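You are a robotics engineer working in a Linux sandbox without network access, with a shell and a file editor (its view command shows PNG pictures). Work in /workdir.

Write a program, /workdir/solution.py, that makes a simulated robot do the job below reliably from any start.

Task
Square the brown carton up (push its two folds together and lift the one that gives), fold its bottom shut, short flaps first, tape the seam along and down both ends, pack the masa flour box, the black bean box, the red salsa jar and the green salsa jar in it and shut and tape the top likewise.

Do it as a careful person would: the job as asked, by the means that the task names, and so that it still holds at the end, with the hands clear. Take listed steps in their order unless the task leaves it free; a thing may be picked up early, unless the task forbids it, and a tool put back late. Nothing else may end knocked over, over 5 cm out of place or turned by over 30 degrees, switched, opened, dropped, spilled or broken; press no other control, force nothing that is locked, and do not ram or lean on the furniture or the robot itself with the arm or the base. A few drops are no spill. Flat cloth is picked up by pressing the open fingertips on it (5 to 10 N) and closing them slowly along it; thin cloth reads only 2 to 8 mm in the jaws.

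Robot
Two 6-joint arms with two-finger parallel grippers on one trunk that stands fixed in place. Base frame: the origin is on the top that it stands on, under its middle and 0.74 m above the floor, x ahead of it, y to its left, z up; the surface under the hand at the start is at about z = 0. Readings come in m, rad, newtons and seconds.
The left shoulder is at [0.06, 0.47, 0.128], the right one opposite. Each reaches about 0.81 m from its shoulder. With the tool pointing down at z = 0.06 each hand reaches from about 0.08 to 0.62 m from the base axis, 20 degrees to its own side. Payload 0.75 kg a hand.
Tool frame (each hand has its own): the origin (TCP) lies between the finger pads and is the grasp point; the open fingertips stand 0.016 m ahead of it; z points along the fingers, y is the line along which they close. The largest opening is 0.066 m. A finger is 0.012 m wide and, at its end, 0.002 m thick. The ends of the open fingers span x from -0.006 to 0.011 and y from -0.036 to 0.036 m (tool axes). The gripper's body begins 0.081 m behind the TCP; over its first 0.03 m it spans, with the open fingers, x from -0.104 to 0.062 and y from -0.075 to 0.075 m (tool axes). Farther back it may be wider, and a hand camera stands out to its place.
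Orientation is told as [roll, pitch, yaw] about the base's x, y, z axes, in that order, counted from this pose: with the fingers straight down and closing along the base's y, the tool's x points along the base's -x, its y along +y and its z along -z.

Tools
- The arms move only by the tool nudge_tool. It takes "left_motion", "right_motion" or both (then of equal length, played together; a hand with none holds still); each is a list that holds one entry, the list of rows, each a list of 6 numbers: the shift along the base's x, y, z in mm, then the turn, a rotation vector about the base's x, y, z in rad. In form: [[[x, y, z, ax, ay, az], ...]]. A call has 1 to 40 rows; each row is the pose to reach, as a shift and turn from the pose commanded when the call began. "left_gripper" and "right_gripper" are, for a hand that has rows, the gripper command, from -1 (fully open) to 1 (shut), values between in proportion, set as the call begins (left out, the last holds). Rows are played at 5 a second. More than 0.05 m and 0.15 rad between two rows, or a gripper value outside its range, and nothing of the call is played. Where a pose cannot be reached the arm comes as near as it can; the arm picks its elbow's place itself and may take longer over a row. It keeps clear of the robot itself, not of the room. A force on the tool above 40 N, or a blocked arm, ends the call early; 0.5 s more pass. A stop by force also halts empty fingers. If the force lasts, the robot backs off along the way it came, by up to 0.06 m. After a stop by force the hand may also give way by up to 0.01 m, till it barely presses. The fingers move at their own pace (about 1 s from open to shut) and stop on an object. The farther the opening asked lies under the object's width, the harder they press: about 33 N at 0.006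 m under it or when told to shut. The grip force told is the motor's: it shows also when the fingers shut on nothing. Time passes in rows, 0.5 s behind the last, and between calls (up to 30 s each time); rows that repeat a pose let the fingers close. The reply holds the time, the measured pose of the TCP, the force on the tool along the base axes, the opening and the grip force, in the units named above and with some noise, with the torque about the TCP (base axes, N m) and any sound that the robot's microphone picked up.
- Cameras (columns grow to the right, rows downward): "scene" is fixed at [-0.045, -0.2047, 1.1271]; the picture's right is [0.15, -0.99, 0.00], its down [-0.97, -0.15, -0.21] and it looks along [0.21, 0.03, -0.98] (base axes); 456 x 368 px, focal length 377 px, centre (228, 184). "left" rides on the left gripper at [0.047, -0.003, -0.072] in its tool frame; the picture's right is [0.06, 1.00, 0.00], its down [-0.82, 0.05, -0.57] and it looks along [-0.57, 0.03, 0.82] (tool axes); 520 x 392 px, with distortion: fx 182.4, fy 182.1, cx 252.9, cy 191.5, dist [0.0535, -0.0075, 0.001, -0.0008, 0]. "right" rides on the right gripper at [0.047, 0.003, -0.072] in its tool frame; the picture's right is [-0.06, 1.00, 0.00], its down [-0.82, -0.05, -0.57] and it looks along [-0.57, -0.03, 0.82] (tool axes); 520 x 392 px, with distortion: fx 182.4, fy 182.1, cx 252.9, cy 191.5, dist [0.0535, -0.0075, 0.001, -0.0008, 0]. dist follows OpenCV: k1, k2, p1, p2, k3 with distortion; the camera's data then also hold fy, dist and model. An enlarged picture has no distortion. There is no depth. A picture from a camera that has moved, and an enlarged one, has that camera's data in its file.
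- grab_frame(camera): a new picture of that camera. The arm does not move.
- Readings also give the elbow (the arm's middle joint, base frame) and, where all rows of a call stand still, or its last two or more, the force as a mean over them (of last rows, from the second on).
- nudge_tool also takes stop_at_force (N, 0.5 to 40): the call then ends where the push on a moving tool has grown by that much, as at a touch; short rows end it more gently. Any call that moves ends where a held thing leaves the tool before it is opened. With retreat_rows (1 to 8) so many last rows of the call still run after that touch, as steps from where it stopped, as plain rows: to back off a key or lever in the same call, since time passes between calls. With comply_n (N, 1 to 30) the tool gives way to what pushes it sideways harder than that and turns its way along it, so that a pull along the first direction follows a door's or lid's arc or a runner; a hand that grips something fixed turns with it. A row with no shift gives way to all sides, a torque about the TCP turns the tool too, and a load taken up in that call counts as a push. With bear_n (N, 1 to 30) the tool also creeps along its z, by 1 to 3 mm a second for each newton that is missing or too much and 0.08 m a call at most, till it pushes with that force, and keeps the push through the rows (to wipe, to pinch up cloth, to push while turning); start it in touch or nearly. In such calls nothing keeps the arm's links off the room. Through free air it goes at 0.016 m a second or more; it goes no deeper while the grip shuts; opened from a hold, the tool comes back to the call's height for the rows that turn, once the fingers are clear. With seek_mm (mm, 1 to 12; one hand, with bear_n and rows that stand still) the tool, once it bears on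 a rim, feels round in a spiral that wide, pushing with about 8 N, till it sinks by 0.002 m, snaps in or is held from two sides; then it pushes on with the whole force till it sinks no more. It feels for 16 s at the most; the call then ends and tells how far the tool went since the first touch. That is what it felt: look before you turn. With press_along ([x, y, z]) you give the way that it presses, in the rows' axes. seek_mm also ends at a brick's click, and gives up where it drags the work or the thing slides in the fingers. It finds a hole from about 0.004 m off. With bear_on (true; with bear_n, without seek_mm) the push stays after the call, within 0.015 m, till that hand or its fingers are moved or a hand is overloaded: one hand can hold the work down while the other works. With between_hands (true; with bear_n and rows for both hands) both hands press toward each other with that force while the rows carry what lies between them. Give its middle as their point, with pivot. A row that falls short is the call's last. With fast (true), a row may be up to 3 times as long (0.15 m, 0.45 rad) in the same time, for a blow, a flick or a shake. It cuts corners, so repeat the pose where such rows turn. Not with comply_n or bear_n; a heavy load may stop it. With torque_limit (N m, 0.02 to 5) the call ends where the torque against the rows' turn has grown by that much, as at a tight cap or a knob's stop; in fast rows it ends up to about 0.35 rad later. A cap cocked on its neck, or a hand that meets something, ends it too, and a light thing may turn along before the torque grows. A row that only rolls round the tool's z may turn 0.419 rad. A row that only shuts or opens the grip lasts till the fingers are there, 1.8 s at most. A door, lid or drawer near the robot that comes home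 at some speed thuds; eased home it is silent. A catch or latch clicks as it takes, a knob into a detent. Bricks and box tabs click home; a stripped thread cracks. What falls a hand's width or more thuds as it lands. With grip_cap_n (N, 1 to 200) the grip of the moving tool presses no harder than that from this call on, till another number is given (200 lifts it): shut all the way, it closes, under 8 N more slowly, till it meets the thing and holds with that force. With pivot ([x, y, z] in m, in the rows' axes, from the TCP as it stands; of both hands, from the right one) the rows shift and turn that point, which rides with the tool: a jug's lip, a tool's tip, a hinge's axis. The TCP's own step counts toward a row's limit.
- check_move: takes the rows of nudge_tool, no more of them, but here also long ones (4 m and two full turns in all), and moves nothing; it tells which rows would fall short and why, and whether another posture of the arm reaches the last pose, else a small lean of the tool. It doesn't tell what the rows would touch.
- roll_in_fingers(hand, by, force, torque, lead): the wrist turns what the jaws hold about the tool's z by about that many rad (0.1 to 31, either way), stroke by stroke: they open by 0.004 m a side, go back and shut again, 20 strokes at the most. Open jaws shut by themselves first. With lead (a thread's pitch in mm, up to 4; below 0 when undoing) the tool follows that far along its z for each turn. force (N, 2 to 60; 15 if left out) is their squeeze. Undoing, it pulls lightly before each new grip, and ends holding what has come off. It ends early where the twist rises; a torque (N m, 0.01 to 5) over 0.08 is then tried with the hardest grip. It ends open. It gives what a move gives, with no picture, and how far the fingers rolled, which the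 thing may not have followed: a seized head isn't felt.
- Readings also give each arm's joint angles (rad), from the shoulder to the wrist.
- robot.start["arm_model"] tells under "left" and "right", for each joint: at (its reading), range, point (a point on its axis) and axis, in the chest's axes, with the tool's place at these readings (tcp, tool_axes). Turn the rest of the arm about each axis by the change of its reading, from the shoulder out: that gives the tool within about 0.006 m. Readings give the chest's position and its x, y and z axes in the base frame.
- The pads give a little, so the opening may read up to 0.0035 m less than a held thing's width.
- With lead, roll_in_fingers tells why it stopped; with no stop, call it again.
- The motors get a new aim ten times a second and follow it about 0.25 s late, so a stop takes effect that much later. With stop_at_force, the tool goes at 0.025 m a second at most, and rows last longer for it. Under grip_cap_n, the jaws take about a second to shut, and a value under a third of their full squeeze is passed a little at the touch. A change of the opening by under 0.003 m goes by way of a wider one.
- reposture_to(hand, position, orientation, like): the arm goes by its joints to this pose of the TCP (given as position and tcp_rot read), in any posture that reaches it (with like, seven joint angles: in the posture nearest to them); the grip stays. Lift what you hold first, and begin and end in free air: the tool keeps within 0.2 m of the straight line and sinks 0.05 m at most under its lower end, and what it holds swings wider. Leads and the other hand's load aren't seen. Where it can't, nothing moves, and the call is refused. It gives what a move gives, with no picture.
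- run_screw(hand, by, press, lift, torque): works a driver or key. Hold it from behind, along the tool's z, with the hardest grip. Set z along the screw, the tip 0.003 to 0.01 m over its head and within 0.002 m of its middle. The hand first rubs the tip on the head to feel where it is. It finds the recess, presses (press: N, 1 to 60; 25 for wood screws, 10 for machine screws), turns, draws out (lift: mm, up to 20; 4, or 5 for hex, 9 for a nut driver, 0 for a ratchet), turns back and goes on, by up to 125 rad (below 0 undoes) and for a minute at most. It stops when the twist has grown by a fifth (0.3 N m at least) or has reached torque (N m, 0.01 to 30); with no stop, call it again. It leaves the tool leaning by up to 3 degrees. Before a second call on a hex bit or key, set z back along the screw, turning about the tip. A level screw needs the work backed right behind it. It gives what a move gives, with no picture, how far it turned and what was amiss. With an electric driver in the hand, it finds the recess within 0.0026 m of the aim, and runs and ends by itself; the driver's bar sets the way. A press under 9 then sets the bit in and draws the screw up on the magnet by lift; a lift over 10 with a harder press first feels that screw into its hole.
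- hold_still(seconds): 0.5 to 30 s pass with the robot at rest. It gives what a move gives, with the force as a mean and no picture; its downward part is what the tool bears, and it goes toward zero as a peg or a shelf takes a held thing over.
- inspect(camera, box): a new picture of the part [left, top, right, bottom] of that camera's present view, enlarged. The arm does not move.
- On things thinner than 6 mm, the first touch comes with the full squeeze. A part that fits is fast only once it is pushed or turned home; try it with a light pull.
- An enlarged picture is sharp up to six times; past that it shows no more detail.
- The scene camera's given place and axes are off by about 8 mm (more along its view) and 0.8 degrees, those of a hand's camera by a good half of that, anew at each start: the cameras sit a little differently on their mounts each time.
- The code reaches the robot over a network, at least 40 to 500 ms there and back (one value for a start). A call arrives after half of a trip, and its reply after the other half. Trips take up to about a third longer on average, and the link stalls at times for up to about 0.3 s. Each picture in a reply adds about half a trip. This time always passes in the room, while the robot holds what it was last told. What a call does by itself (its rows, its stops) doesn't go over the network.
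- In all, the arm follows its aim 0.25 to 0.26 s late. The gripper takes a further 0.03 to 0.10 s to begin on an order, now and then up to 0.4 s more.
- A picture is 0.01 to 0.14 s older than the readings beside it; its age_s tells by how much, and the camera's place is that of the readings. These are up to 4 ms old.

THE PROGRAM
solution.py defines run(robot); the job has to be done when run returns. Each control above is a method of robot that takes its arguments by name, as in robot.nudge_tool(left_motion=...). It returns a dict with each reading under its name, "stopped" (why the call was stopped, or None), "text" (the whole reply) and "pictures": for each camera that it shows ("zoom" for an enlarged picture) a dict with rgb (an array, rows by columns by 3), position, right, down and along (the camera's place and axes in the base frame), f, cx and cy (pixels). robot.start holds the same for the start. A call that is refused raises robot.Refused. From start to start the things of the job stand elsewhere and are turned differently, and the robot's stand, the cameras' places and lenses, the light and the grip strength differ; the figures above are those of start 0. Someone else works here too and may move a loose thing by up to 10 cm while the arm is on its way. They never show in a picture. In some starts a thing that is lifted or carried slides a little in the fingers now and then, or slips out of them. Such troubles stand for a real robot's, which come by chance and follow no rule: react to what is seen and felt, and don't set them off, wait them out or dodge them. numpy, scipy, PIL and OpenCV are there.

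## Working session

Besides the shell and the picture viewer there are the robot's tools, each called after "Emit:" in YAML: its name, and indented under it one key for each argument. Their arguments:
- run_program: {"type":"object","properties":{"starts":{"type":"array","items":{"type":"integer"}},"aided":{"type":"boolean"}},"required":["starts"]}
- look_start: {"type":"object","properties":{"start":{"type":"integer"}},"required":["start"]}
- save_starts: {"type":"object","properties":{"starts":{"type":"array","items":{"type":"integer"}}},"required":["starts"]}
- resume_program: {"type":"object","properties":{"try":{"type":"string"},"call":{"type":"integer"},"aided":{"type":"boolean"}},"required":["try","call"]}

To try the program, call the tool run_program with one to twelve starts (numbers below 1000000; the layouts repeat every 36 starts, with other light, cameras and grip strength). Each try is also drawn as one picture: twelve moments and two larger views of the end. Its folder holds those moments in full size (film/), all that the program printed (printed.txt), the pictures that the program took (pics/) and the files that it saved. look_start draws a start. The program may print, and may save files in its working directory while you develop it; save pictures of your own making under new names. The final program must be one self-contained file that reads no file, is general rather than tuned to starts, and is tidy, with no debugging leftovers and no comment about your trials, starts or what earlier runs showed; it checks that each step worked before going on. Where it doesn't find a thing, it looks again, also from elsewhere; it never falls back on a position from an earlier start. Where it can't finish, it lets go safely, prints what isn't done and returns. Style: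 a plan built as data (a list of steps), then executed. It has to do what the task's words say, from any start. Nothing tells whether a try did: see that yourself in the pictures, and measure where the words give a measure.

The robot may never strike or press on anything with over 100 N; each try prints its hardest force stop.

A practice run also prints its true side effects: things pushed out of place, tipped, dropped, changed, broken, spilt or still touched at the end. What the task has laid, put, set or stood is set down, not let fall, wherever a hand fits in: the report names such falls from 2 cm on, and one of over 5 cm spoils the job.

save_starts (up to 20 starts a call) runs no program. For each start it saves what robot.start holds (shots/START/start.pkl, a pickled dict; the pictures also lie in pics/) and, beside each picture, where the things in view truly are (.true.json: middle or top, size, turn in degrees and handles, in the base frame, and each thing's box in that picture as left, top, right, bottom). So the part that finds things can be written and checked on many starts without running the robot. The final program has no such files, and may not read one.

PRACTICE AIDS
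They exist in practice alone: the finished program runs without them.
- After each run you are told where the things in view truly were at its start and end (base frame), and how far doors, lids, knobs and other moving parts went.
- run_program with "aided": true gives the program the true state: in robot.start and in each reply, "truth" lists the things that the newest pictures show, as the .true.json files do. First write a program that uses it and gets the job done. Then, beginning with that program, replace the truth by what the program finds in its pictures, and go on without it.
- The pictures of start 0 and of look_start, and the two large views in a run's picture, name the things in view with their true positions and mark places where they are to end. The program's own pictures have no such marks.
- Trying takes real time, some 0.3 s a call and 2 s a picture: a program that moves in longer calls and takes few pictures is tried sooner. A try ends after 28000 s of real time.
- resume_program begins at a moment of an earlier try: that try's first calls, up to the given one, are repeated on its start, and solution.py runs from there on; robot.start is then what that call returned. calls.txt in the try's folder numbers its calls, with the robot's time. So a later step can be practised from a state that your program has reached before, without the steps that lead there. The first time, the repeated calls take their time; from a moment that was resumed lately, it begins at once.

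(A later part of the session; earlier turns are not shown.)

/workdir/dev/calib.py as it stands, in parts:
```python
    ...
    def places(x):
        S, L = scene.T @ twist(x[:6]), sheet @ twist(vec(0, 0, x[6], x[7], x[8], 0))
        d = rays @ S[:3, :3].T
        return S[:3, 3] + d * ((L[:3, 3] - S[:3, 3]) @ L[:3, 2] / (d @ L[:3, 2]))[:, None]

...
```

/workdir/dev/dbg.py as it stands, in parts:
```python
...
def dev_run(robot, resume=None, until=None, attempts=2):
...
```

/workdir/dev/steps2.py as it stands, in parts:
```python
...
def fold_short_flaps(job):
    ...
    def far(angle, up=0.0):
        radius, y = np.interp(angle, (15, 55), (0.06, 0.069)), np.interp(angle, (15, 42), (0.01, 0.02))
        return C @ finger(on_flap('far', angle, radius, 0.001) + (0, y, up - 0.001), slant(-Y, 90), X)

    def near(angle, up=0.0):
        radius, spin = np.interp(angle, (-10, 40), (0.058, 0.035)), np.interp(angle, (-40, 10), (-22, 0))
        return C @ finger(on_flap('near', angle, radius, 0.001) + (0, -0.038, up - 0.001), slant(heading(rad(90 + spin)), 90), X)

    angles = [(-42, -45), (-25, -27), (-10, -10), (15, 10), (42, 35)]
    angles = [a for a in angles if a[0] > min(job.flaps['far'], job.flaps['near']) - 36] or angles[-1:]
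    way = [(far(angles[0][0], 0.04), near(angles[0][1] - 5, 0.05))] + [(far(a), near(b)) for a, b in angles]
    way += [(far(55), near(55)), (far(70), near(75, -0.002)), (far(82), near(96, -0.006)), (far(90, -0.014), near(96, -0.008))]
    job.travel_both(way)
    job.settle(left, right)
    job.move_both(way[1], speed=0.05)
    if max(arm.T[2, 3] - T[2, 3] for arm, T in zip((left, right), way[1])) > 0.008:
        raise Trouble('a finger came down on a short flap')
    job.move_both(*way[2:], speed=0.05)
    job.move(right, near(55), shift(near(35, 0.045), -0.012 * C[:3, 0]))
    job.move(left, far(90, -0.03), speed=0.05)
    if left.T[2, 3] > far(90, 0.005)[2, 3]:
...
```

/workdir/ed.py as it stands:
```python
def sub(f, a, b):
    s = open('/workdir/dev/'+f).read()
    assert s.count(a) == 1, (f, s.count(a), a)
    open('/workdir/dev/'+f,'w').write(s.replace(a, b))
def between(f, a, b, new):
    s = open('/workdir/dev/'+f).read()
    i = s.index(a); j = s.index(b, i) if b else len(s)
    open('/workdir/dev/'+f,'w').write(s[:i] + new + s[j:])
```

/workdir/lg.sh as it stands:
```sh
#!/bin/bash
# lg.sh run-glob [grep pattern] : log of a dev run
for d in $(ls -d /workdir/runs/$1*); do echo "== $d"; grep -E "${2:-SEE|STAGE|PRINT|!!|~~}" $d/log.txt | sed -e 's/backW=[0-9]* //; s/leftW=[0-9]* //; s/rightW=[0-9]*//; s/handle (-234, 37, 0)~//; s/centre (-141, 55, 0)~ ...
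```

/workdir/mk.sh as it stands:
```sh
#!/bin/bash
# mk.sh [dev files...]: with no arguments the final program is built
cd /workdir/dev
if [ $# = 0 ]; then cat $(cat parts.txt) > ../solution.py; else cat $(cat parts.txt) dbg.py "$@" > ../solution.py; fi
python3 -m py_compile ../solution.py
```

```bash
cd /workdir && ./lg.sh 071 "TRACE|move" 190 | sed -e 's/backB=90 //; s/frontB=90 //; s/leftB=90 //; s/rightB=90 //; s/fold_short_flaps\///; s/gap [0-9.]*//g; s/_run_code//; s/backT=-4. frontT=-.. //'
```

```text
== /workdir/runs/071_start0
[392 849s] TRACE [234.5,15.5,52.0,22.8] leftT=-17 rightT=-19 
[394 851s] TRACE [234.5,15.5,52.0,22.8] leftT=-17 rightT=-19 
[395 853s] /move_both L [0.338,0.068,0.177] err [0.4,0.6,1.9] F [7.3,-10.8,2.3]  R [0.083,-0.074,0.174] err [-0.5,-0.1,-0.0] F [-1.0,0.7,3.0] 
[396 853s] TRACE [234.5,15.5,52.0,22.8] leftT=-17 rightT=-19 
[397 855s] /move_both L [0.338,0.068,0.161] err [0.5,0.6,1.5] F [7.6,-11.1,2.5]  R [0.083,-0.073,0.157] err [-1.4,0.5,0.9] F [-1.5,1.2,3.6] 
[398 855s] TRACE [234.5,15.5,52.0,22.8] leftT=-14 rightT=-19 
[399 857s] /move_both L [0.318,0.058,0.173] err [0.2,-0.8,1.2] F [2.4,0.1,-4.3]  R [0.101,-0.071,0.168] err [-4.1,-0.4,-1.6] F [-2.2,-10.5,-3.6] 
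[400 857s] TRACE [234.5,15.5,52.0,22.8] leftT=-4 rightT=-14 
[401 860s] /move_both L [0.3,0.051,0.177] err [5.1,2.0,3.2] F [9.7,-10.5,3.1]  R [0.121,-0.067,0.166] err [-3.7,0.5,-0.2] F [-2.2,-6.0,-1.6] 
[402 860s] TRACE [234.5,15.5,52.0,22.8] leftT=11 
[403 862s] /move_both L [0.28,0.046,0.173] err [7.9,2.1,4.0] F [9.5,-11.9,3.2]  R [0.132,-0.064,0.156] err [-5.3,0.6,0.9] F [-3.1,-1.6,4.5] 
[404 862s] TRACE [234.5,15.5,52.0,22.8] leftT=22 rightT=20 
[405 864s] /move_both L [0.262,0.043,0.164] err [11.2,2.6,3.6] F [10.0,-10.8,3.0]  R [0.139,-0.058,0.145] err [-7.8,1.9,3.8] F [-3.6,1.2,9.3] 
[406 864s] TRACE [234.0,17.5,52.0,23.9] leftT=38 rightT=39 
[407 866s] /move_both L [0.245,0.037,0.144] err [7.9,2.1,3.7] F [2.6,2.0,3.6]  R [0.15,-0.054,0.128] err [-4.8,2.9,4.9] F [-1.4,2.3,8.6] 
[408 866s] TRACE [234.0,17.5,52.0,23.9] leftT=72 rightT=64 
[409 869s] /move_both L [0.239,0.034,0.124] err [5.3,1.2,5.5] F [2.1,2.0,7.4]  R [0.152,-0.053,0.109] err [-3.6,3.2,3.1] F [-1.4,3.4,6.7] 
[410 869s] TRACE [234.0,17.5,52.0,23.9] leftT=102 rightT=83 
[411 871s] /move_both L [0.24,0.034,0.116] err [6.7,0.8,13.3] F [2.8,4.9,15.6]  R [0.152,-0.053,0.109] err [-3.8,3.2,3.9] F [-2.4,3.1,9.3] 
[412 871s] TRACE [234.0,17.5,52.0,23.9] leftT=102 rightT=90 
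[413 873s] /move R [0.141,-0.062,0.164] err [-0.2,1.0,-0.2] F [1.1,0.1,-4.2] 
[414 873s] TRACE [233.5,15.0,52.0,24.3] leftT=78 rightT=97 
[415 875s] /move R [0.132,-0.066,0.192] err [-0.1,0.6,0.5] F [0.3,-0.2,-3.8] 
[416 875s] TRACE [233.5,15.0,52.0,24.3] leftT=78 rightT=97 
[417 877s] /move L [0.24,0.033,0.1] err [7.1,-0.3,13.7] F [3.7,-0.1,17.1] 
[418 877s] TRACE [233.5,15.0,52.0,24.3] leftT=84 rightT=104 
```

```bash
cd /workdir && python3 - <<'E'
from ed import *
sub('steps2.py', '''    way += [(far(55), near(55)), (far(70), near(75, -0.002)), (far(82), near(96, -0.006)), (far(90, -0.014), near(96, -0.008))]
''', '''    # The first stroke breaks the creases; in the second, easier one the fingers slide to their places.
    way += [(far(55), near(55)), (far(70), near(75, -0.002)), (far(82), near(96, -0.006)), (far(90, -0.014), near(96, -0.008))] * 2
''')
E
cat > dev/go.py <<'E'


def run(robot):
    dev_run(robot, attempts=3)
E
./mk.sh go.py
```

```text
(no output)
```

Emit:
run_program:
  starts: [9,17,6,12]
  aided: true

```text
start 9: the program ran to its end; ended at 1006 s after 499 calls; force stops 0; side effects: none; picture: runs/072_start9/film.png
truly, at the start (base frame, m): brown carton middle [0.085, -0.29, 0.002], turned -105.0 degrees; masa flour box middle [0.312, -0.094, 0.038], turned 106.0 degrees; brown carton inside top [0.042, -0.279, 0.079], turned -105.0 degrees; black bean box middle [0.226, -0.063, 0.033], turned 106.0 degrees; red salsa jar middle [0.272, 0.205, 0.036], turned -78.0 degrees; green salsa jar middle [0.127, 0.03, 0.036], turned -82.0 degrees; red tape gun middle [0.293, -0.318, 0.029], turned -87.0 degrees; brown carton back top flap middle [0.133, -0.458, 0.011], turned to 0.0 degrees (shut 90.0, open 0.0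); carton leaflet middle [0.525, -0.193, 0.133], turned -99.0 degrees; brown carton front top flap middle [0.171, -0.313, 0.002], turned to 0.0 degrees (shut 90.0, open 0.0); brown carton left top flap middle [0.175, -0.283, 0.008], turned to 0.0 degrees (shut 90.0, open 0.0); brown carton back wall middle [0.047, -0.435, 0.011], turned to 178.0 degrees (shut 90.0, open 0.0)
truly, at the end (base frame, m): brown carton middle [0.184, 0.154, 0.127], turned -153.0 degrees; masa flour box middle [0.446, 0.45, 0.038], turned 177.0 degrees; brown carton inside top [0.218, 0.086, 0.171], turned -153.0 degrees; black bean box middle [0.423, 0.352, 0.033], turned 162.0 degrees; red salsa jar middle [0.406, 0.642, 0.036], turned -1.0 degrees; green salsa jar middle [0.437, 0.547, 0.036], turned 13.0 degrees; brown carton front bottom flap middle [0.183, 0.155, 0.215], turned to -1.4 degrees (shut 90.0, open 0.0); brown carton left bottom flap middle [0.276, 0.117, 0.18], turned to 79.2 degrees (shut 90.0, open 0.0); red tape gun middle [0.3, -0.316, 0.029], turned -94.0 degrees; brown carton front top flap middle [0.184, 0.154, 0.038], turned to 0.2 degrees (shut 90.0, open 0.0); brown carton back bottom flap middle [0.239, 0.03, 0.211], turned to 27.3 degrees (shut 90.0, open 0.0); brown carton right bottom flap middle [0.154, 0.052, 0.174], turned to 88.3 degrees (shut 90.0, open 0.0); brown carton back wall middle [0.247, 0.014, 0.127], turned to 92.6 degrees (shut 90.0, open 0.0); brown carton right wall middle [0.12, 0.036, 0.127], turned to 87.4 degrees (shut 90.0, open 0.0); brown carton back top flap middle [0.246, 0.015, 0.038], turned to 1.2 degrees (shut 90.0, open 0.0); carton leaflet middle [0.525, -0.193, 0.133], turned -99.0 degrees
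truly, parts that move: brown carton back top flap turns from 90 (shut) to 0 (open) degrees: 0 at the start, -1.4 to 1.7 on the way, 1.2 at the end; brown carton front top flap turns from 90 (shut) to 0 (open) degrees: 0 at the start, -0.2 to 3 on the way, 0.2 at the end; brown carton left top flap turns from 90 (shut) to 0 (open) degrees: 0 at the start, 0 to 0.2 on the way, 0.2 at the end; brown carton back wall turns from 90 (shut) to 0 (open) degrees: 178 at the start, 45 to 178 on the way, 92.6 at the end; brown carton left wall turns from 90 (shut) to 0 (open) degrees: 2 at the start, 2 to 135 on the way, 87.4 at the end; brown carton back bottom flap turns from 90 (shut) to 0 (open) degrees: 0 at the start, -1 to 65.2 on the way, 27.3 at the end; brown carton front bottom flap turns from 90 (shut) to 0 (open) degrees: 0 at the start, -3.6 to 0.1 on the way, -1.4 at the end; brown carton left bottom flap turns from 90 (shut) to 0 (open) degrees: 0 at the start, 0 to 110.9 on the way, 79.2 at the end
Could not square the carton up: the flat carton did not slide into place.
Could not square the carton up: the flat carton did not slide into place.
Could not shut the bottom: the right flap is not shut.
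Could not shut the bottom: a flap stands open.
Could not shut the bottom: a finger came down on a short flap.
Not done: shut the bottom 499

start 17: the program ran to its end; ended at 678 s after 384 calls; force stops 0; side effects: none; picture: runs/072_start17/film.png
truly, at the start (base frame, m): masa flour box middle [0.302, -0.113, 0.038], turned 38.0 degrees; brown carton inside top [0.002, -0.195, 0.079], turned -90.0 degrees; black bean box middle [0.257, 0.129, 0.033], turned 61.0 degrees; red salsa jar middle [0.136, -0.005, 0.036], turned 74.0 degrees; green salsa jar middle [0.171, 0.116, 0.036], turned -176.0 degrees; red tape gun middle [0.265, -0.393, 0.029], turned -86.0 degrees; carton leaflet middle [0.481, -0.25, 0.133], turned -90.0 degrees; brown carton back top flap middle [0.136, -0.345, 0.011], turned to 0.0 degrees (shut 90.0, open 0.0)
truly, at the end (base frame, m): masa flour box middle [0.421, 0.351, 0.038], turned 160.0 degrees; brown carton inside top [0.228, 0.012, 0.171], turned -154.0 degrees; red salsa jar middle [0.439, 0.448, 0.036], turned 147.0 degrees; green salsa jar middle [0.401, 0.64, 0.036], turned -83.0 degrees; red tape gun middle [0.274, -0.396, 0.029], turned -99.0 degrees; brown carton front bottom flap middle [0.208, 0.054, 0.201], turned to 52.3 degrees (shut 90.0, open 0.0); brown carton left bottom flap middle [0.289, 0.042, 0.175], turned to 87.3 degrees (shut 90.0, open 0.0); carton leaflet middle [0.481, -0.25, 0.133], turned -90.0 degrees; brown carton left top flap middle [0.324, 0.058, 0.042], turned to 0.0 degrees (shut 90.0, open 0.0); brown carton back wall middle [0.26, -0.058, 0.127], turned to 90.4 degrees (shut 90.0, open 0.0); brown carton back bottom flap middle [0.247, -0.03, 0.201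], turned to 51.8 degrees (shut 90.0, open 0.0); brown carton right bottom flap middle [0.165, -0.018, 0.175], turned to 87.3 degrees (shut 90.0, open 0.0); brown carton right wall middle [0.131, -0.034, 0.127], turned to 89.6 degrees (shut 90.0, open 0.0); brown carton back top flap middle [0.26, -0.057, 0.038], turned to 1.5 degrees (shut 90.0, open 0.0); brown carton right top flap middle [0.131, -0.034, 0.042], turned to -0.0 degrees (shut 90.0, open 0.0)
truly, parts that move: brown carton back top flap turns from 90 (shut) to 0 (open) degrees: 0 at the start, -0.2 to 4.3 on the way, 1.5 at the end; brown carton back wall turns from 90 (shut) to 0 (open) degrees: 178 at the start, 45 to 178 on the way, 90.4 at the end; brown carton front top flap turns from 90 (shut) to 0 (open) degrees: 0 at the start, -0.7 to 2.4 on the way, 0.7 at the end; brown carton left top flap turns from 90 (shut) to 0 (open) degrees: 0 at the start, 0 to 0 on the way, 0 at the end; brown carton back bottom flap turns from 90 (shut) to 0 (open) degrees: 0 at the start, -0.4 to 91 on the way, 51.8 at the end; brown carton left wall turns from 90 (shut) to 0 (open) degrees: 2 at the start, 2 to 135 on the way, 89.6 at the end; brown carton front bottom flap turns from 90 (shut) to 0 (open) degrees: 0 at the start, -3.3 to 90.3 on the way, 52.3 at the end; brown carton left bottom flap turns from 90 (shut) to 0 (open) degrees: 0 at the start, 0 to 106.5 on the way, 87.3 at the end
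Could not tape the bottom: the tape does not stick.
Could not tape the bottom: the tape does not stick.
Could not tape the bottom: the tape does not stick.
Not done: tape the bottom 384

start 6: the program ran to its end; ended at 272 s after 148 calls; force stops 0; side effects: none; picture: runs/072_start6/film.png
truly, at the start (base frame, m): masa flour box middle [0.25, -0.184, 0.038], turned -104.0 degrees; brown carton inside top [0.002, -0.263, 0.079], turned -95.0 degrees; black bean box middle [0.305, -0.28, 0.033], turned -4.0 degrees; red salsa jar middle [0.148, 0.073, 0.036], turned 179.0 degrees; green salsa jar middle [0.015, -0.109, 0.036], turned -179.0 degrees; carton leaflet middle [0.479, -0.291, 0.133], turned -89.0 degrees; brown carton left top flap middle [0.134, -0.245, 0.008], turned to 0.0 degrees (shut 90.0, open 0.0); brown carton front top flap middle [0.135, -0.275, 0.002], turned to 0.0 degrees (shut 90.0, open 0.0); red tape gun middle [0.278, -0.497, 0.029], turned -81.0 degrees; brown carton back top flap middle [0.121, -0.425, 0.011], turned to 0.0 degrees (shut 90.0, open 0.0); brown carton left wall middle [0.049, -0.237, 0.008], turned to 2.0 degrees (shut 90.0, open 0.0); brown carton back wall middle [0.033, -0.417, 0.011], turned to 178.0 degrees (shut 90.0, open 0.0)
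truly, at the end (base frame, m): masa flour box middle [0.25, -0.184, 0.038], turned -104.0 degrees; brown carton inside top [0.002, -0.263, 0.079], turned -95.0 degrees; black bean box middle [0.305, -0.28, 0.033], turned -4.0 degrees; red salsa jar middle [0.148, 0.073, 0.036], turned 179.0 degrees; green salsa jar middle [0.015, -0.109, 0.036], turned -179.0 degrees; red tape gun middle [0.278, -0.497, 0.029], turned -81.0 degrees; brown carton back top flap middle [0.121, -0.425, 0.011], turned to 0.0 degrees (shut 90.0, open 0.0); brown carton front top flap middle [0.135, -0.275, 0.002], turned to 0.0 degrees (shut 90.0, open 0.0); brown carton left top flap middle [0.134, -0.245, 0.008], turned to 0.0 degrees (shut 90.0, open 0.0); brown carton back wall middle [0.033, -0.417, 0.011], turned to 178.0 degrees (shut 90.0, open 0.0); carton leaflet middle [0.479, -0.291, 0.133], turned -89.0 degrees; brown carton left wall middle [0.049, -0.237, 0.008], turned to 2.0 degrees (shut 90.0, open 0.0); brown carton back bottom flap middle [-0.056, -0.409, 0.011], turned to 0.0 degrees (shut 90.0, open 0.0); brown carton front bottom flap middle [-0.042, -0.259, 0.002], turned to 0.0 degrees (shut 90.0, open 0.0); brown carton left bottom flap middle [-0.035, -0.23, 0.008], turned to 0.0 degrees (shut 90.0, open 0.0)
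truly, parts that move: brown carton left top flap turns from 90 (shut) to 0 (open) degrees: 0 at the start, 0 to 0 on the way, 0 at the end; brown carton front top flap turns from 90 (shut) to 0 (open) degrees: 0 at the start, 0 to 0 on the way, 0 at the end; brown carton back top flap turns from 90 (shut) to 0 (open) degrees: 0 at the start, 0 to 0 on the way, 0 at the end; brown carton left wall turns from 90 (shut) to 0 (open) degrees: 2 at the start, 2 to 2 on the way, 2 at the end; brown carton back wall turns from 90 (shut) to 0 (open) degrees: 178 at the start, 178 to 178 on the way, 178 at the end; brown carton back bottom flap turns from 90 (shut) to 0 (open) degrees: 0 at the start, 0 to 0 on the way, 0 at the end; brown carton front bottom flap turns from 90 (shut) to 0 (open) degrees: 0 at the start, 0 to 0 on the way, 0 at the end; brown carton left bottom flap turns from 90 (shut) to 0 (open) degrees: 0 at the start, 0 to 0 on the way, 0 at the end
Could not clear the table: one of the goods could not be found.
Could not clear the table: one of the goods could not be found.
Could not clear the table: one of the goods could not be found.
Not done: clear the table 148

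start 12: the program crashed; ended at 473 s after 257 calls; force stops 0; side effects: kit carton back bottom is still touched; kit carton front bottom is still touched; picture: runs/072_start12/film.png
truly, at the start (base frame, m): masa flour box middle [0.329, 0.057, 0.038], turned -37.0 degrees; brown carton inside top [0.04, -0.238, 0.079], turned -96.0 degrees; black bean box middle [0.274, -0.071, 0.033], turned -43.0 degrees; red salsa jar middle [0.225, 0.136, 0.036], turned -159.0 degrees; green salsa jar middle [0.134, -0.01, 0.036], turned 113.0 degrees; red tape gun middle [0.286, -0.384, 0.029], turned -83.0 degrees; carton leaflet middle [0.502, -0.249, 0.133], turned -96.0 degrees; brown carton back top flap middle [0.156, -0.402, 0.011], turned to 0.0 degrees (shut 90.0, open 0.0); brown carton front top flap middle [0.173, -0.253, 0.002], turned to 0.0 degrees (shut 90.0, open 0.0); brown carton back wall middle [0.068, -0.392, 0.011], turned to 178.0 degrees (shut 90.0, open 0.0); brown carton left top flap middle [0.172, -0.222, 0.008], turned to 0.0 degrees (shut 90.0, open 0.0); brown carton left wall middle [0.088, -0.213, 0.008], turned to 2.0 degrees (shut 90.0, open 0.0)
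truly, at the end (base frame, m): brown carton middle [0.204, 0.08, 0.126], turned -156.0 degrees; masa flour box middle [0.461, 0.525, 0.038], turned -3.0 degrees; black bean box middle [0.449, 0.445, 0.033], turned -5.0 degrees; red salsa jar middle [0.415, 0.637, 0.036], turned -74.0 degrees; green salsa jar middle [0.431, 0.348, 0.036], turned 179.0 degrees; brown carton right bottom flap middle [0.172, -0.018, 0.173], turned to 90.0 degrees (shut 90.0, open 0.0); brown carton back bottom flap middle [0.251, -0.025, 0.177], turned to 90.3 degrees (shut 90.0, open 0.0); brown carton front bottom flap middle [0.22, 0.046, 0.177], turned to 90.3 degrees (shut 90.0, open 0.0); brown carton right wall middle [0.137, -0.033, 0.126], turned to 89.7 degrees (shut 90.0, open 0.0); red tape gun middle [0.283, -0.384, 0.029], turned -92.0 degrees; brown carton back wall middle [0.266, -0.06, 0.126], turned to 90.2 degrees (shut 90.0, open 0.0); brown carton left bottom flap middle [0.298, 0.038, 0.173], turned to 90.0 degrees (shut 90.0, open 0.0); brown carton right top flap middle [0.137, -0.033, 0.041], turned to 0.0 degrees (shut 90.0, open 0.0); brown carton back top flap middle [0.266, -0.059, 0.038], turned to 1.4 degrees (shut 90.0, open 0.0); carton leaflet middle [0.502, -0.249, 0.133], turned -96.0 degrees
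truly, parts that move: brown carton back top flap turns from 90 (shut) to 0 (open) degrees: 0 at the start, -0.2 to 4.4 on the way, 1.4 at the end; brown carton front top flap turns from 90 (shut) to 0 (open) degrees: 0 at the start, -1.1 to 2.4 on the way, 0.9 at the end; brown carton back wall turns from 90 (shut) to 0 (open) degrees: 178 at the start, 45 to 178 on the way, 90.2 at the end; brown carton left top flap turns from 90 (shut) to 0 (open) degrees: 0 at the start, 0 to 0 on the way, 0 at the end; brown carton left wall turns from 90 (shut) to 0 (open) degrees: 2 at the start, 2 to 135 on the way, 89.7 at the end; brown carton back bottom flap turns from 90 (shut) to 0 (open) degrees: 0 at the start, -0.4 to 90.9 on the way, 90.3 at the end; brown carton front bottom flap turns from 90 (shut) to 0 (open) degrees: 0 at the start, -3.6 to 90.3 on the way, 90.3 at the end; brown carton left bottom flap turns from 90 (shut) to 0 (open) degrees: 0 at the start, 0 to 108.7 on the way, 90 at the end
Could not clear the table: a move ended early (stopped in row 15 (left hand): the held thing left the tool; the commanded pose is now the measured one).
Could not clear the table: the masa flour box is no longer where it was.
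Could not tape the bottom: a move ended early (stopped in row 9 (right hand): the held thing left the tool; the commanded pose is now the measured one).
Traceback (most recent call last):
  File "solution.py", line 2032, in run
    dev_run(robot, attempts=3)
    ~~~~~~~^^^^^^^^^^^^^^^^^^^
  File "solution.py", line 2025, in dev_run
    if not _perform(job, what, steps):
           ~~~~~~~~^^^^^^^^^^^^^^^^^^
  File "solution.py", line 1824, in perform
    step(job, *args)
    ~~~~^^^^^^^^^^^^
  File "solution.py", line 1665, in take_gun
    if not job.see_gun():
           ~~~~~~~~~~~^^
  File "solution.py", line 1972, in wrapped
    out = inner(job, *a, **k)
  File "solution.py", line 1062, in see_gun
    around = self.pieces['gun'].reshape(-1, 3)
             ~~~~~~~~~~~^^^^^^^
KeyError: 'gun'
```

```bash
cd /workdir; ./lg.sh 072_start6 "" 330 | head -24; ./lg.sh 072_start9 "" 200 | head -60
```

```text
== /workdir/runs/072_start6
[0 0s] STAGE 0 calibrate the arms and cameras cpu 1
[40 74s] STAGE 1 find the things cpu 13
[49 95s] SEE find_goods True [0.85,0.85,0.97,0.97,0.65,0.65,0.98,0.85] cpu 1.1 masa [0.244,-0.185,1.32] err [-6.3,-0.8] -0.4; black [0.299,-0.28,3.018] err [-5.6,0.5] -3.1; red s [0.139,0.074,-0.011] err [-8.7,1.2] 0.0; green [0.005,-0.111,0.138] err [-9.6,-1.7] 0.0
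[49 95s] SEE find_gun True [0.95,0.74] cpu 0.9 [0.244,-0.641,-1.407] err at grip [-4.2,-1.8,0.0] 0.4
[49 95s] SEE find_blank True [0.98] cpu 0.6 [0.033,-0.35,-0.077] TRUE [0.04,-0.342,-0.09]
[49 95s] STAGE 2 clear the table cpu 15
[52 101s] SEE see_good False [0.9,0.86] cpu 0.2 red s [0.139,0.074,-0.011] err [-8.7,1.2] 0.0
[57 112s] SEE find_goods False [] cpu 0.0 masa [0.244,-0.185,1.32] err [-6.3,-0.8] -0.4; black [0.299,-0.28,3.018] err [-5.6,0.5] -3.1; red s [0.139,0.074,-0.011] err [-8.7,1.2] 0.0; green [0.005,-0.111,0.138] err [-9.6,-1.7] 0.0
[60 118s] SEE find_goods False [] cpu 0.1 masa [0.244,-0.185,1.32] err [-6.3,-0.8] -0.4; black [0.299,-0.28,3.018] err [-5.6,0.5] -3.1; red s [0.139,0.074,-0.011] err [-8.7,1.2] 0.0; green [0.005,-0.111,0.138] err [-9.6,-1.7] 0.0
[63 125s] SEE find_goods False [] cpu 0.1 masa [0.244,-0.185,1.32] err [-6.3,-0.8] -0.4; black [0.299,-0.28,3.018] err [-5.6,0.5] -3.1; red s [0.139,0.074,-0.011] err [-8.7,1.2] 0.0; green [0.005,-0.111,0.138] err [-9.6,-1.7] 0.0
[66 131s] SEE find_goods False [] cpu 0.1 masa [0.244,-0.185,1.32] err [-6.3,-0.8] -0.4; black [0.299,-0.28,3.018] err [-5.6,0.5] -3.1; red s [0.139,0.074,-0.011] err [-8.7,1.2] 0.0; green [0.005,-0.111,0.138] err [-9.6,-1.7] 0.0
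[69 136s] SEE find_goods False [] cpu 0.1 masa [0.244,-0.185,1.32] err [-6.3,-0.8] -0.4; black [0.299,-0.28,3.018] err [-5.6,0.5] -3.1; red s [0.139,0.074,-0.011] err [-8.7,1.2] 0.0; green [0.005,-0.111,0.138] err [-9.6,-1.7] 0.0
[72 141s] SEE find_goods False [] cpu 0.1 masa [0.244,-0.185,1.32] err [-6.3,-0.8] -0.4; black [0.299,-0.28,3.018] err [-5.6,0.5] -3.1; red s [0.139,0.074,-0.011] err [-8.7,1.2] 0.0; green [0.005,-0.111,0.138] err [-9.6,-1.7] 0.0
[72 141s] PRINT Could not clear the table: one of the goods could not be found.
[85 159s] SEE see_good False [0.89,0.85] cpu 0.2 red s [0.139,0.074,-0.011] err [-8.7,1.2] 0.0
[90 170s] SEE find_goods False [] cpu 0.0 masa [0.244,-0.185,1.32] err [-6.3,-0.8] -0.4; black [0.299,-0.28,3.018] err [-5.6,0.5] -3.1; red s [0.139,0.074,-0.011] err [-8.7,1.2] 0.0; green [0.005,-0.111,0.138] err [-9.6,-1.7] 0.0
[93 176s] SEE find_goods False [] cpu 0.1 masa [0.244,-0.185,1.32] err [-6.3,-0.8] -0.4; black [0.299,-0.28,3.018] err [-5.6,0.5] -3.1; red s [0.139,0.074,-0.011] err [-8.7,1.2] 0.0; green [0.005,-0.111,0.138] err [-9.6,-1.7] 0.0
[96 183s] SEE find_goods False [] cpu 0.1 masa [0.244,-0.185,1.32] err [-6.3,-0.8] -0.4; black [0.299,-0.28,3.018] err [-5.6,0.5] -3.1; red s [0.139,0.074,-0.011] err [-8.7,1.2] 0.0; green [0.005,-0.111,0.138] err [-9.6,-1.7] 0.0
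[99 189s] SEE find_goods False [] cpu 0.1 masa [0.244,-0.185,1.32] err [-6.3,-0.8] -0.4; black [0.299,-0.28,3.018] err [-5.6,0.5] -3.1; red s [0.139,0.074,-0.011] err [-8.7,1.2] 0.0; green [0.005,-0.111,0.138] err [-9.6,-1.7] 0.0
[102 194s] SEE find_goods False [] cpu 0.1 masa [0.244,-0.185,1.32] err [-6.3,-0.8] -0.4; black [0.299,-0.28,3.018] err [-5.6,0.5] -3.1; red s [0.139,0.074,-0.011] err [-8.7,1.2] 0.0; green [0.005,-0.111,0.138] err [-9.6,-1.7] 0.0
[105 199s] SEE find_goods False [] cpu 0.1 masa [0.244,-0.185,1.32] err [-6.3,-0.8] -0.4; black [0.299,-0.28,3.018] err [-5.6,0.5] -3.1; red s [0.139,0.074,-0.011] err [-8.7,1.2] 0.0; green [0.005,-0.111,0.138] err [-9.6,-1.7] 0.0
[105 199s] PRINT Could not clear the table: one of the goods could not be found.
[118 217s] SEE see_good False [0.9,0.86] cpu 0.2 red s [0.139,0.074,-0.011] err [-8.7,1.2] 0.0
== /workdir/runs/072_start9
[0 0s] STAGE 0 calibrate the arms and cameras cpu 0
[40 75s] STAGE 1 find the things cpu 13
[49 96s] SEE find_goods True [0.85,0.85,0.98,0.98,0.95,0.98] cpu 0.6 masa [0.309,-0.095,1.862] err [-2.6,-1.5] 0.7; black [0.223,-0.064,1.873] err [-3.5,-1.4] 1.3; red s [0.268,0.204,0.155] err [-4.0,
[49 96s] SEE find_gun True [0.93,0.79] cpu 0.6 [0.246,-0.464,-1.513] err at grip [2.2,-0.1,0.0] 0.3
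[49 96s] SEE find_blank True [0.99] cpu 0.6 [0.061,-0.367,-0.244] TRUE [0.066,-0.362,-0.252]
[49 96s] STAGE 2 clear the table cpu 15
[51 100s] SEE see_good True [0.99] cpu 0.1 red s [0.268,0.205,0.172] err [-4.0,0.5] 0.0
[62 119s] SEE see_good True [0.99] cpu 0.1 red s [0.403,0.641,1.6] err [-2.9,-0.6] 0.0
[64 125s] SEE see_good True [1.0] cpu 0.1 green [0.123,0.031,0.051] err [-4.3,1.2] 0.0
[73 142s] SEE see_good True [0.99] cpu 0.1 green [0.433,0.546,1.88] err [-4.2,-1.1] 0.0
[75 147s] SEE see_good True [0.98] cpu 0.1 masa [0.307,-0.094,1.848] err [-4.7,0.1] -0.1
[86 166s] SEE see_good True [0.98] cpu 0.1 masa [0.443,0.449,3.092] err [-3.5,-1.3] 0.1
[88 172s] SEE see_good True [1.0] cpu 0.1 black [0.221,-0.063,1.832] err [-4.9,0.3] -0.1
[99 190s] SEE see_good True [0.98] cpu 0.1 black [0.42,0.351,2.821] err [-3.2,-1.0] -0.3
[99 190s] STAGE 3 square the carton up cpu 17
[100 190s] SEE find_blank True [0.95] cpu 0.2 [0.063,-0.366,-0.239] TRUE [0.066,-0.362,-0.252]
[104 198s] SEE still_there True [0.91] cpu 0.1 [0.063,-0.366,-0.239] TRUE [0.066,-0.362,-0.252]
[109 210s] SEE find_blank True [0.97] cpu 0.2 [0.073,-0.331,-0.222] TRUE [0.076,-0.329,-0.243]
[112 215s] SEE still_there True [0.88] cpu 0.1 [0.073,-0.331,-0.222] TRUE [0.076,-0.329,-0.243]
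[117 229s] SEE find_blank True [0.98] cpu 0.3 [0.148,-0.159,-0.242] TRUE [0.151,-0.156,-0.252]
[120 233s] SEE still_there True [0.97] cpu 0.1 [0.148,-0.159,-0.242] TRUE [0.151,-0.156,-0.252]
[129 252s] SEE find_blank True [0.98] cpu 1.0 [0.215,-0.013,-0.481] TRUE [0.218,-0.012,-0.499]
[133 260s] SEE still_there True [0.97] cpu 0.1 [0.215,-0.013,-0.481] TRUE [0.218,-0.012,-0.499]
[134 263s] ~~ slide_to_middle/move right {'table': -4}
[142 278s] SEE find_blank True [0.97] cpu 0.8 [0.23,0.061,-0.29] TRUE [0.231,0.062,-0.306]
[146 286s] SEE still_there True [0.98] cpu 0.1 [0.23,0.061,-0.29] TRUE [0.231,0.062,-0.306]
[147 289s] ~~ slide_to_middle/move right {'table': -4}
[155 303s] SEE find_blank True [0.98] cpu 1.0 [0.229,0.064,-0.284] TRUE [0.231,0.065,-0.303]
[159 311s] SEE still_there True [0.98] cpu 0.1 [0.229,0.064,-0.284] TRUE [0.231,0.065,-0.303]
[168 328s] SEE find_blank True [0.97] cpu 0.9 [0.229,0.063,-0.267] TRUE [0.23,0.064,-0.284]
[172 336s] SEE still_there True [0.98] cpu 0.1 [0.229,0.063,-0.267] TRUE [0.23,0.064,-0.284]
[173 339s] ~~ slide_to_middle/move right {'table': -4}
[176 347s] PRINT Could not square the carton up: the flat carton did not slide into place.
[191 367s] SEE find_blank True [0.97] cpu 0.9 [0.228,0.063,-0.255] TRUE [0.229,0.064,-0.274]
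[195 375s] SEE still_there True [0.98] cpu 0.1 [0.228,0.063,-0.255] TRUE [0.229,0.064,-0.274]
[196 378s] ~~ slide_to_middle/move right {'table': -4}
[204 392s] SEE find_blank True [0.97] cpu 0.9 [0.228,0.063,-0.265] TRUE [0.229,0.063,-0.274]
[208 400s] SEE still_there True [0.98] cpu 0.1 [0.228,0.063,-0.265] TRUE [0.229,0.063,-0.274]
[217 417s] SEE find_blank True [0.97] cpu 0.9 [0.227,0.063,-0.241] TRUE [0.229,0.064,-0.262]
[221 424s] SEE still_there True [0.97] cpu 0.1 [0.227,0.063,-0.241] TRUE [0.229,0.064,-0.262]
[222 428s] ~~ slide_to_middle/move right {'table': -4}
[230 441s] SEE find_blank True [0.98] cpu 0.7 [0.227,0.063,-0.234] TRUE [0.229,0.064,-0.252]
[234 449s] SEE still_there True [0.97] cpu 0.1 [0.227,0.063,-0.234] TRUE [0.229,0.064,-0.252]
[235 452s] ~~ slide_to_middle/move right {'table': -4}
[243 466s] SEE find_blank True [0.97] cpu 0.7 [0.226,0.062,-0.212] TRUE [0.228,0.063,-0.233]
[247 473s] SEE still_there True [0.98] cpu 0.1 [0.226,0.062,-0.212] TRUE [0.228,0.063,-0.233]
[248 477s] ~~ slide_to_middle/move right {'table': -4}
[256 490s] SEE find_blank True [0.97] cpu 0.7 [0.226,0.063,-0.207] TRUE [0.227,0.063,-0.223]
[260 498s] SEE still_there True [0.97] cpu 0.1 [0.226,0.063,-0.207] TRUE [0.227,0.063,-0.223]
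[261 502s] ~~ slide_to_middle/move right {'table': -4}
[269 515s] SEE find_blank True [0.97] cpu 0.6 [0.225,0.063,-0.202] TRUE [0.227,0.064,-0.221]
[273 523s] SEE still_there True [0.97] cpu 0.1 [0.225,0.063,-0.202] TRUE [0.227,0.064,-0.221]
[277 534s] PRINT Could not square the carton up: the flat carton did not slide into place.
[292 554s] SEE find_blank True [0.97] cpu 0.6 [0.226,0.063,-0.208] TRUE [0.227,0.064,-0.221]
[296 561s] SEE still_there True [0.97] cpu 0.1 [0.226,0.063,-0.208] TRUE [0.227,0.064,-0.221]
[297 565s] ~~ slide_to_middle/move right {'table': -4}
[305 578s] SEE find_blank True [0.97] cpu 0.8 [0.225,0.062,-0.197] TRUE [0.227,0.062,-0.221]
[309 586s] SEE still_there True [0.97] cpu 0.1 [0.225,0.062,-0.197] TRUE [0.227,0.062,-0.221]
[310 589s] ~~ slide_to_middle/move right {'table': -4}
```

```bash
cd /workdir && cat dev/see.py dev/cam.py; cat mont.py
```

```text
def ramp(x, middle, width):
    return np.clip((x - middle) / width + 0.5, 0, 1)


# Colours, told by the logarithms of red over green (u) and of green over blue (v), counted from the table's.
COLOURS = {
    'card': lambda u, v: ramp(u + 0.5 * v, 0.145, 0.09) * ramp(u - 0.4 * v, 0.02, 0.04) * ramp(v - 0.4 * u, -0.02, 0.05),
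    'yellow': lambda u, v: ramp(v, 0.36, 0.2) * ramp(0.5 * v - u, 0, 0.05) * ramp(u, -0.1, 0.06),
    'gold': lambda u, v: ramp(v, 0.22, 0.12) * ramp(0.5 * v - u, 0, 0.05) * ramp(u, -0.07, 0.06),
    'blue': lambda u, v: ramp(-u - v, 0.48, 0.2),
    'red': lambda u, v: ramp(u - v, 0.2, 0.15) * ramp(u, 0.3, 0.1),
    'red or orange': lambda u, v: ramp(u, 0.29, 0.08),
}


def tint(rgb):
    return -np.diff(np.log(rgb + np.float32(3)), axis=-1)


def table_tint(camera):
    """The table's colour, as this camera renders it."""
    grid = np.stack(np.meshgrid(np.arange(0, 0.6, 0.01), np.arange(-0.5, 0.7, 0.01), [0]), -1).reshape(-1, 3)
    px = camera.project(grid).round().astype(int)
    px = px[((px >= 0) & (px < camera.rgb.shape[1::-1])).all(1)]
    rgb = camera.rgb[px[:, 1], px[:, 0]]
    return np.median(tint(rgb[(rgb.min(1) > 70) & (rgb.max(1) < 235)]), 0)


class View(Camera):
    """A picture with its colours set against the table's."""

    def __init__(self, pic, table):
        super().__init__(pic)
        rgb = cv2.GaussianBlur(self.rgb.astype(np.float32), (0, 0), 0.8)
        self.light, self.glare = rgb.max(2), ramp(rgb[..., 1], 244, 16)
        plain = tint(rgb[(rgb.min(2) > 50) & (self.light < 235)][::7])
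        for reach in (0.06, 0.04):
            near = plain[np.linalg.norm(plain - table, axis=1) < reach]
            table = np.median(near, 0) if len(near) > 1500 else table
        self.tint = (tint(rgb) - table + self.glare[..., None] * vec(0.06, 0.12)).astype(np.float32)

    def evidence(self, colour):
        """1 where the colour is, -1 where the table shows, and little where something else may hide either."""
        share = COLOURS[colour](*self.tint.transpose(2, 0, 1)) * ramp(self.light, 22, 12)
        off = np.linalg.norm(self.tint, axis=2)
        table = np.maximum(ramp(-off, -0.2, 0.1) * ramp(self.light, 115, 40), ramp(-off, -0.09, 0.04) * ramp(self.light, 50, 20))
        return share - (1 - share) * (0.12 + 0.88 * table * (1 - 0.7 * self.glare))

    def outline(self, pieces):
        """1 inside the picture of some convex pieces, each given by its corners."""
        mask = np.zeros(self.rgb.shape[:2], np.float32)
        ahead = ((pieces - self.T[:3, 3]) @ self.T[:3, 2]).min(1) > 0.01
        for px in (self.project(pieces[ahead]).clip(-4000, 4000) * 16).round().astype(np.int32):
            cv2.fillConvexPoly(mask, cv2.convexHull(px), 1.0, cv2.LINE_8, 4)
        return mask


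class Sight:
    """The evidence for one colour in several views, to which shapes are fitted. A shape turns numbers into convex pieces."""

    def __init__(self, views, colour, lookalikes=()):
        self.views, self.maps = views, [view.evidence(colour) for view in views]
        for view, m in zip(views, self.maps):
            for pieces in lookalikes:
                m[(cv2.dilate(view.outline(pieces), np.ones((7, 7))) > 0) & (m > -0.12)] = -0.05

    def score(self, pieces):
        return sum(float(m.ravel() @ view.outline(pieces).ravel()) for view, m in zip(self.views, self.maps))

    def fit(self, shape, start, steps, doubt=0.0):
        """The numbers for which the shape covers the colour best; `doubt` is the cost of straying from the start."""
        start, steps = np.array(start, float), np.array(steps, float)
        x, edge = np.zeros(len(start)), np.sqrt(max(self.score(shape(start)), 400))
        for size in (1.0, -0.5, 0.2):
            simplex = x + size * np.eye(len(x) + 1, len(x), -1)
            x = minimize(lambda x: edge * np.sum(doubt * x * x) - self.score(shape(start + x * steps)), x, method='Nelder-Mead',
                         options=dict(initial_simplex=simplex, xatol=0.04, fatol=1e9, maxfev=50 * len(x), adaptive=True)).x
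        return start + x * steps

    def search(self, shape, height, size, turns):
        """The likeliest places (x, y, turn) on the table for a shape whose top has this height and about this width."""
        grid = np.stack(np.meshgrid(np.arange(-0.06, 0.62, 0.005), np.arange(-0.62, 0.82, 0.005), [height]), -1)[:, :, 0]
        total = 0
        for view, m in zip(self.views, self.maps):
            px = view.project(grid).astype(np.float32)
            total = total + cv2.remap(m, px[..., 0], px[..., 1], cv2.INTER_NEAREST) * ((grid - view.T[:3, 3]) @ view.T[:3, 2] > 0.02)
        total = cv2.GaussianBlur(total.astype(np.float32), (0, 0), size / 0.02)
        found = []
        for _ in range(4):
            p = grid[np.unravel_index(total.argmax(), total.shape)]
            total[np.linalg.norm(grid - p, axis=2) < 0.7 * size] = -9
            starts = sorted((vec(p[0], p[1], turn) for turn in turns), key=lambda x: -self.score(shape(x)))
            found += [self.fit(shape, x, (size / 5, size / 5, 0.2)) for x in starts[:2] if self.score(shape(x)) > 0]
        return sorted(found, key=lambda x: -self.score(shape(x)))

    def match(self, pieces):
        """From 0 to 1, how well a shape agrees with the views: no table inside it, and none of its colour round it."""
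        good = bad = area = 0
        for view, m in zip(self.views, self.maps):
            inside = view.outline(pieces)
            width = int(0.12 * np.sqrt(inside.sum())) * 2 + 5
            rim = cv2.dilate(inside, np.ones((width, width))) - cv2.dilate(inside, np.ones((3, 3)))
            good += (m.clip(0) * inside).sum()
            bad += ((-m - 0.12).clip(0) * inside).sum() + (m.clip(0) * rim).sum()
            area = max(area, inside.sum())
        return max(0.0, 1 - bad / (good + 1)) * min(1.0, good / (0.4 * area + 50))


# ---- Pictures ----

class Camera:
    """A picture with its lens and its place (columns of T: right, down, along)."""

    def __init__(self, pic, T=None):
        self.rgb = pic.get('rgb')
        self.K = np.array([[pic['f'], 0, pic['cx']], [0, pic.get('fy', pic['f']), pic['cy']], [0, 0, 1]])
        self.dist = np.array(pic.get('dist', np.zeros(5)), float)
        R = Rot.from_matrix(np.column_stack([pic['right'], pic['down'], pic['along']])).as_matrix()
        self.told = pose(pic['position'], R)
        self.T = self.told if T is None else T

    def project(self, points, T=None):
        p = at(inv(self.T if T is None else T), points)
        x, y = np.moveaxis(p[..., :2] / np.maximum(p[..., 2:], 1e-3), -1, 0)
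        k1, k2, p1, p2, _ = self.dist
        r = np.minimum(x * x + y * y, 4.0)
        s = 1 + k1 * r + k2 * r * r
        u = x * s + 2 * p1 * x * y + p2 * (r + 2 * x * x)
        v = y * s + p1 * (r + 2 * y * y) + 2 * p2 * x * y
        return np.stack([self.K[0, 0] * u + self.K[0, 2], self.K[1, 1] * v + self.K[1, 2]], -1) - 0.5

    def local_rays(self, px):
        px = np.asarray(px, float) + 0.5
        n = cv2.undistortPointsIter(px.reshape(-1, 1, 2), self.K, self.dist, None, None, (3, 30, 1e-6)).reshape(px.shape)
        d = np.concatenate([n, np.ones(px.shape[:-1] + (1,))], -1)
        return d / np.linalg.norm(d, axis=-1, keepdims=True)

    def rays(self, px):
        return self.local_rays(px) @ self.T[:3, :3].T
#!/usr/bin/env python3
"""mont.py run pattern cols width [first:last:step] -> tmp/m.png"""
import sys, glob, cv2, numpy as np, os
run = sorted(glob.glob(f'/workdir/runs/{sys.argv[1]}*'))[-1] if sys.argv[1]!='last' else sorted(glob.glob('/workdir/runs/*'))[-1]
fs=[]
for pat in sys.argv[2].split(','):
    fs += glob.glob(f'{run}/pics/*{pat}*.png') if not pat.startswith('/') else glob.glob(f'{run}{pat}')
fs=sorted(set(fs), key=lambda f:(int(''.join(c for c in os.path.basename(f).split('_')[0] if c.isdigit()) or 0),f))
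cols, w = int(sys.argv[3]), int(sys.argv[4])
if len(sys.argv) > 5:
    a=sys.argv[5]
    if ':' in a: fs = fs[slice(*[int(x) if x else None for x in a.split(':')])]
    elif '-' in a:
        lo,hi=map(int,a.split('-')); fs=[f for f in fs if lo<=int(os.path.basename(f).split('_')[0])<=hi]
    else: fs=[f for f in fs if int(os.path.basename(f).split('_')[0]) in map(int,a.split(','))]
h = int(w * 0.78)
ims = []
for f in fs:
    im = cv2.resize(cv2.imread(f), (w, h), interpolation=cv2.INTER_AREA)
    cv2.putText(im, os.path.basename(f)[:-4], (3, 14), 0, 0.5, (0, 0, 255), 1)
    ims.append(im)
while len(ims) % cols: ims.append(np.zeros((h, w, 3), np.uint8))
cv2.imwrite('/workdir/tmp/m.png', np.vstack([np.hstack(ims[i:i + cols]) for i in range(0, len(ims), cols)]))
print(run, len(fs))
```

```bash
cd /workdir && ls runs/072_start6/pics | grep png | tr '\n' ' '; awk -F'[][ ]' '$2>=49 && $2<=60' runs/072_start6/log.txt | grep -v SEE | cut -c1-170; ./mont.py 072_start6 zoom 4 320 42-72
```

```text
000_left.png 000_right.png 000_scene.png 006_zoom.png 008_zoom.png 011_zoom.png 014_zoom.png 017_zoom.png 019_zoom.png 022_zoom.png 024_zoom.png 028_zoom.png 031_zoom.png 033_zoom.png 036_zoom.png 041_zoom.png 045_zoom.png 048_zoom.png 051_zoom.png 055_zoom.png 057_zoom.png 062_zoom.png 066_zoom.png 067_zoom.png 069_zoom.png 072_zoom.png 076_zoom.png 080_zoom.png 083_zoom.png 087_zoom.png 091_zoom.png 106_zoom.png 107_zoom.png 110_zoom.png 112_zoom.png 116_zoom.png 119_zoom.png 123_zoom.png 126_zoom.png 130_zoom.png 145_zoom.png 146_zoom.png 148_zoom.png 150_zoom.png 154_zoom.png 157_zoom.png 161_zoom.png 164_zoom.png 167_zoom.png [49 95s]     survey/search/travel R [0.22, -0.409, 0.256] err [-0.0, 2.6, -1.6] F [1.3, 2.6, 4.0] gap 66.0
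[49 95s] STAGE 2 clear the table cpu 15
[50 101s]     carry/pick/travel L [0.137, 0.073, 0.128] err [-2.6, -1.6, 1.3] F [-1.2, 7.7, -1.2] gap 66.0
[53 106s]     survey_goods/search/travel L [0.253, 0.349, 0.27] err [-0.7, -2.1, 0.5] F [3.6, -4.7, 3.4] gap 66.0
[55 109s]     survey_goods/search/travel L [0.171, 0.121, 0.259] err [0.8, 1.3, -1.0] F [-1.7, 8.3, -4.3] gap 66.0
[57 112s]     survey_goods/search/travel L [0.254, 0.35, 0.268] err [-0.4, -0.7, -2.2] F [2.8, -4.0, 3.8] gap 66.0
[58 115s]     survey_goods/search/travel L [0.273, 0.08, 0.299] err [2.9, -0.1, -0.7] F [-5.2, 13.3, -9.1] gap 66.0
[60 118s]     survey_goods/search/travel L [0.254, 0.352, 0.27] err [-0.0, 0.6, -0.1] F [3.6, -3.2, 4.1] gap 66.0
/workdir/runs/072_start6 10
```

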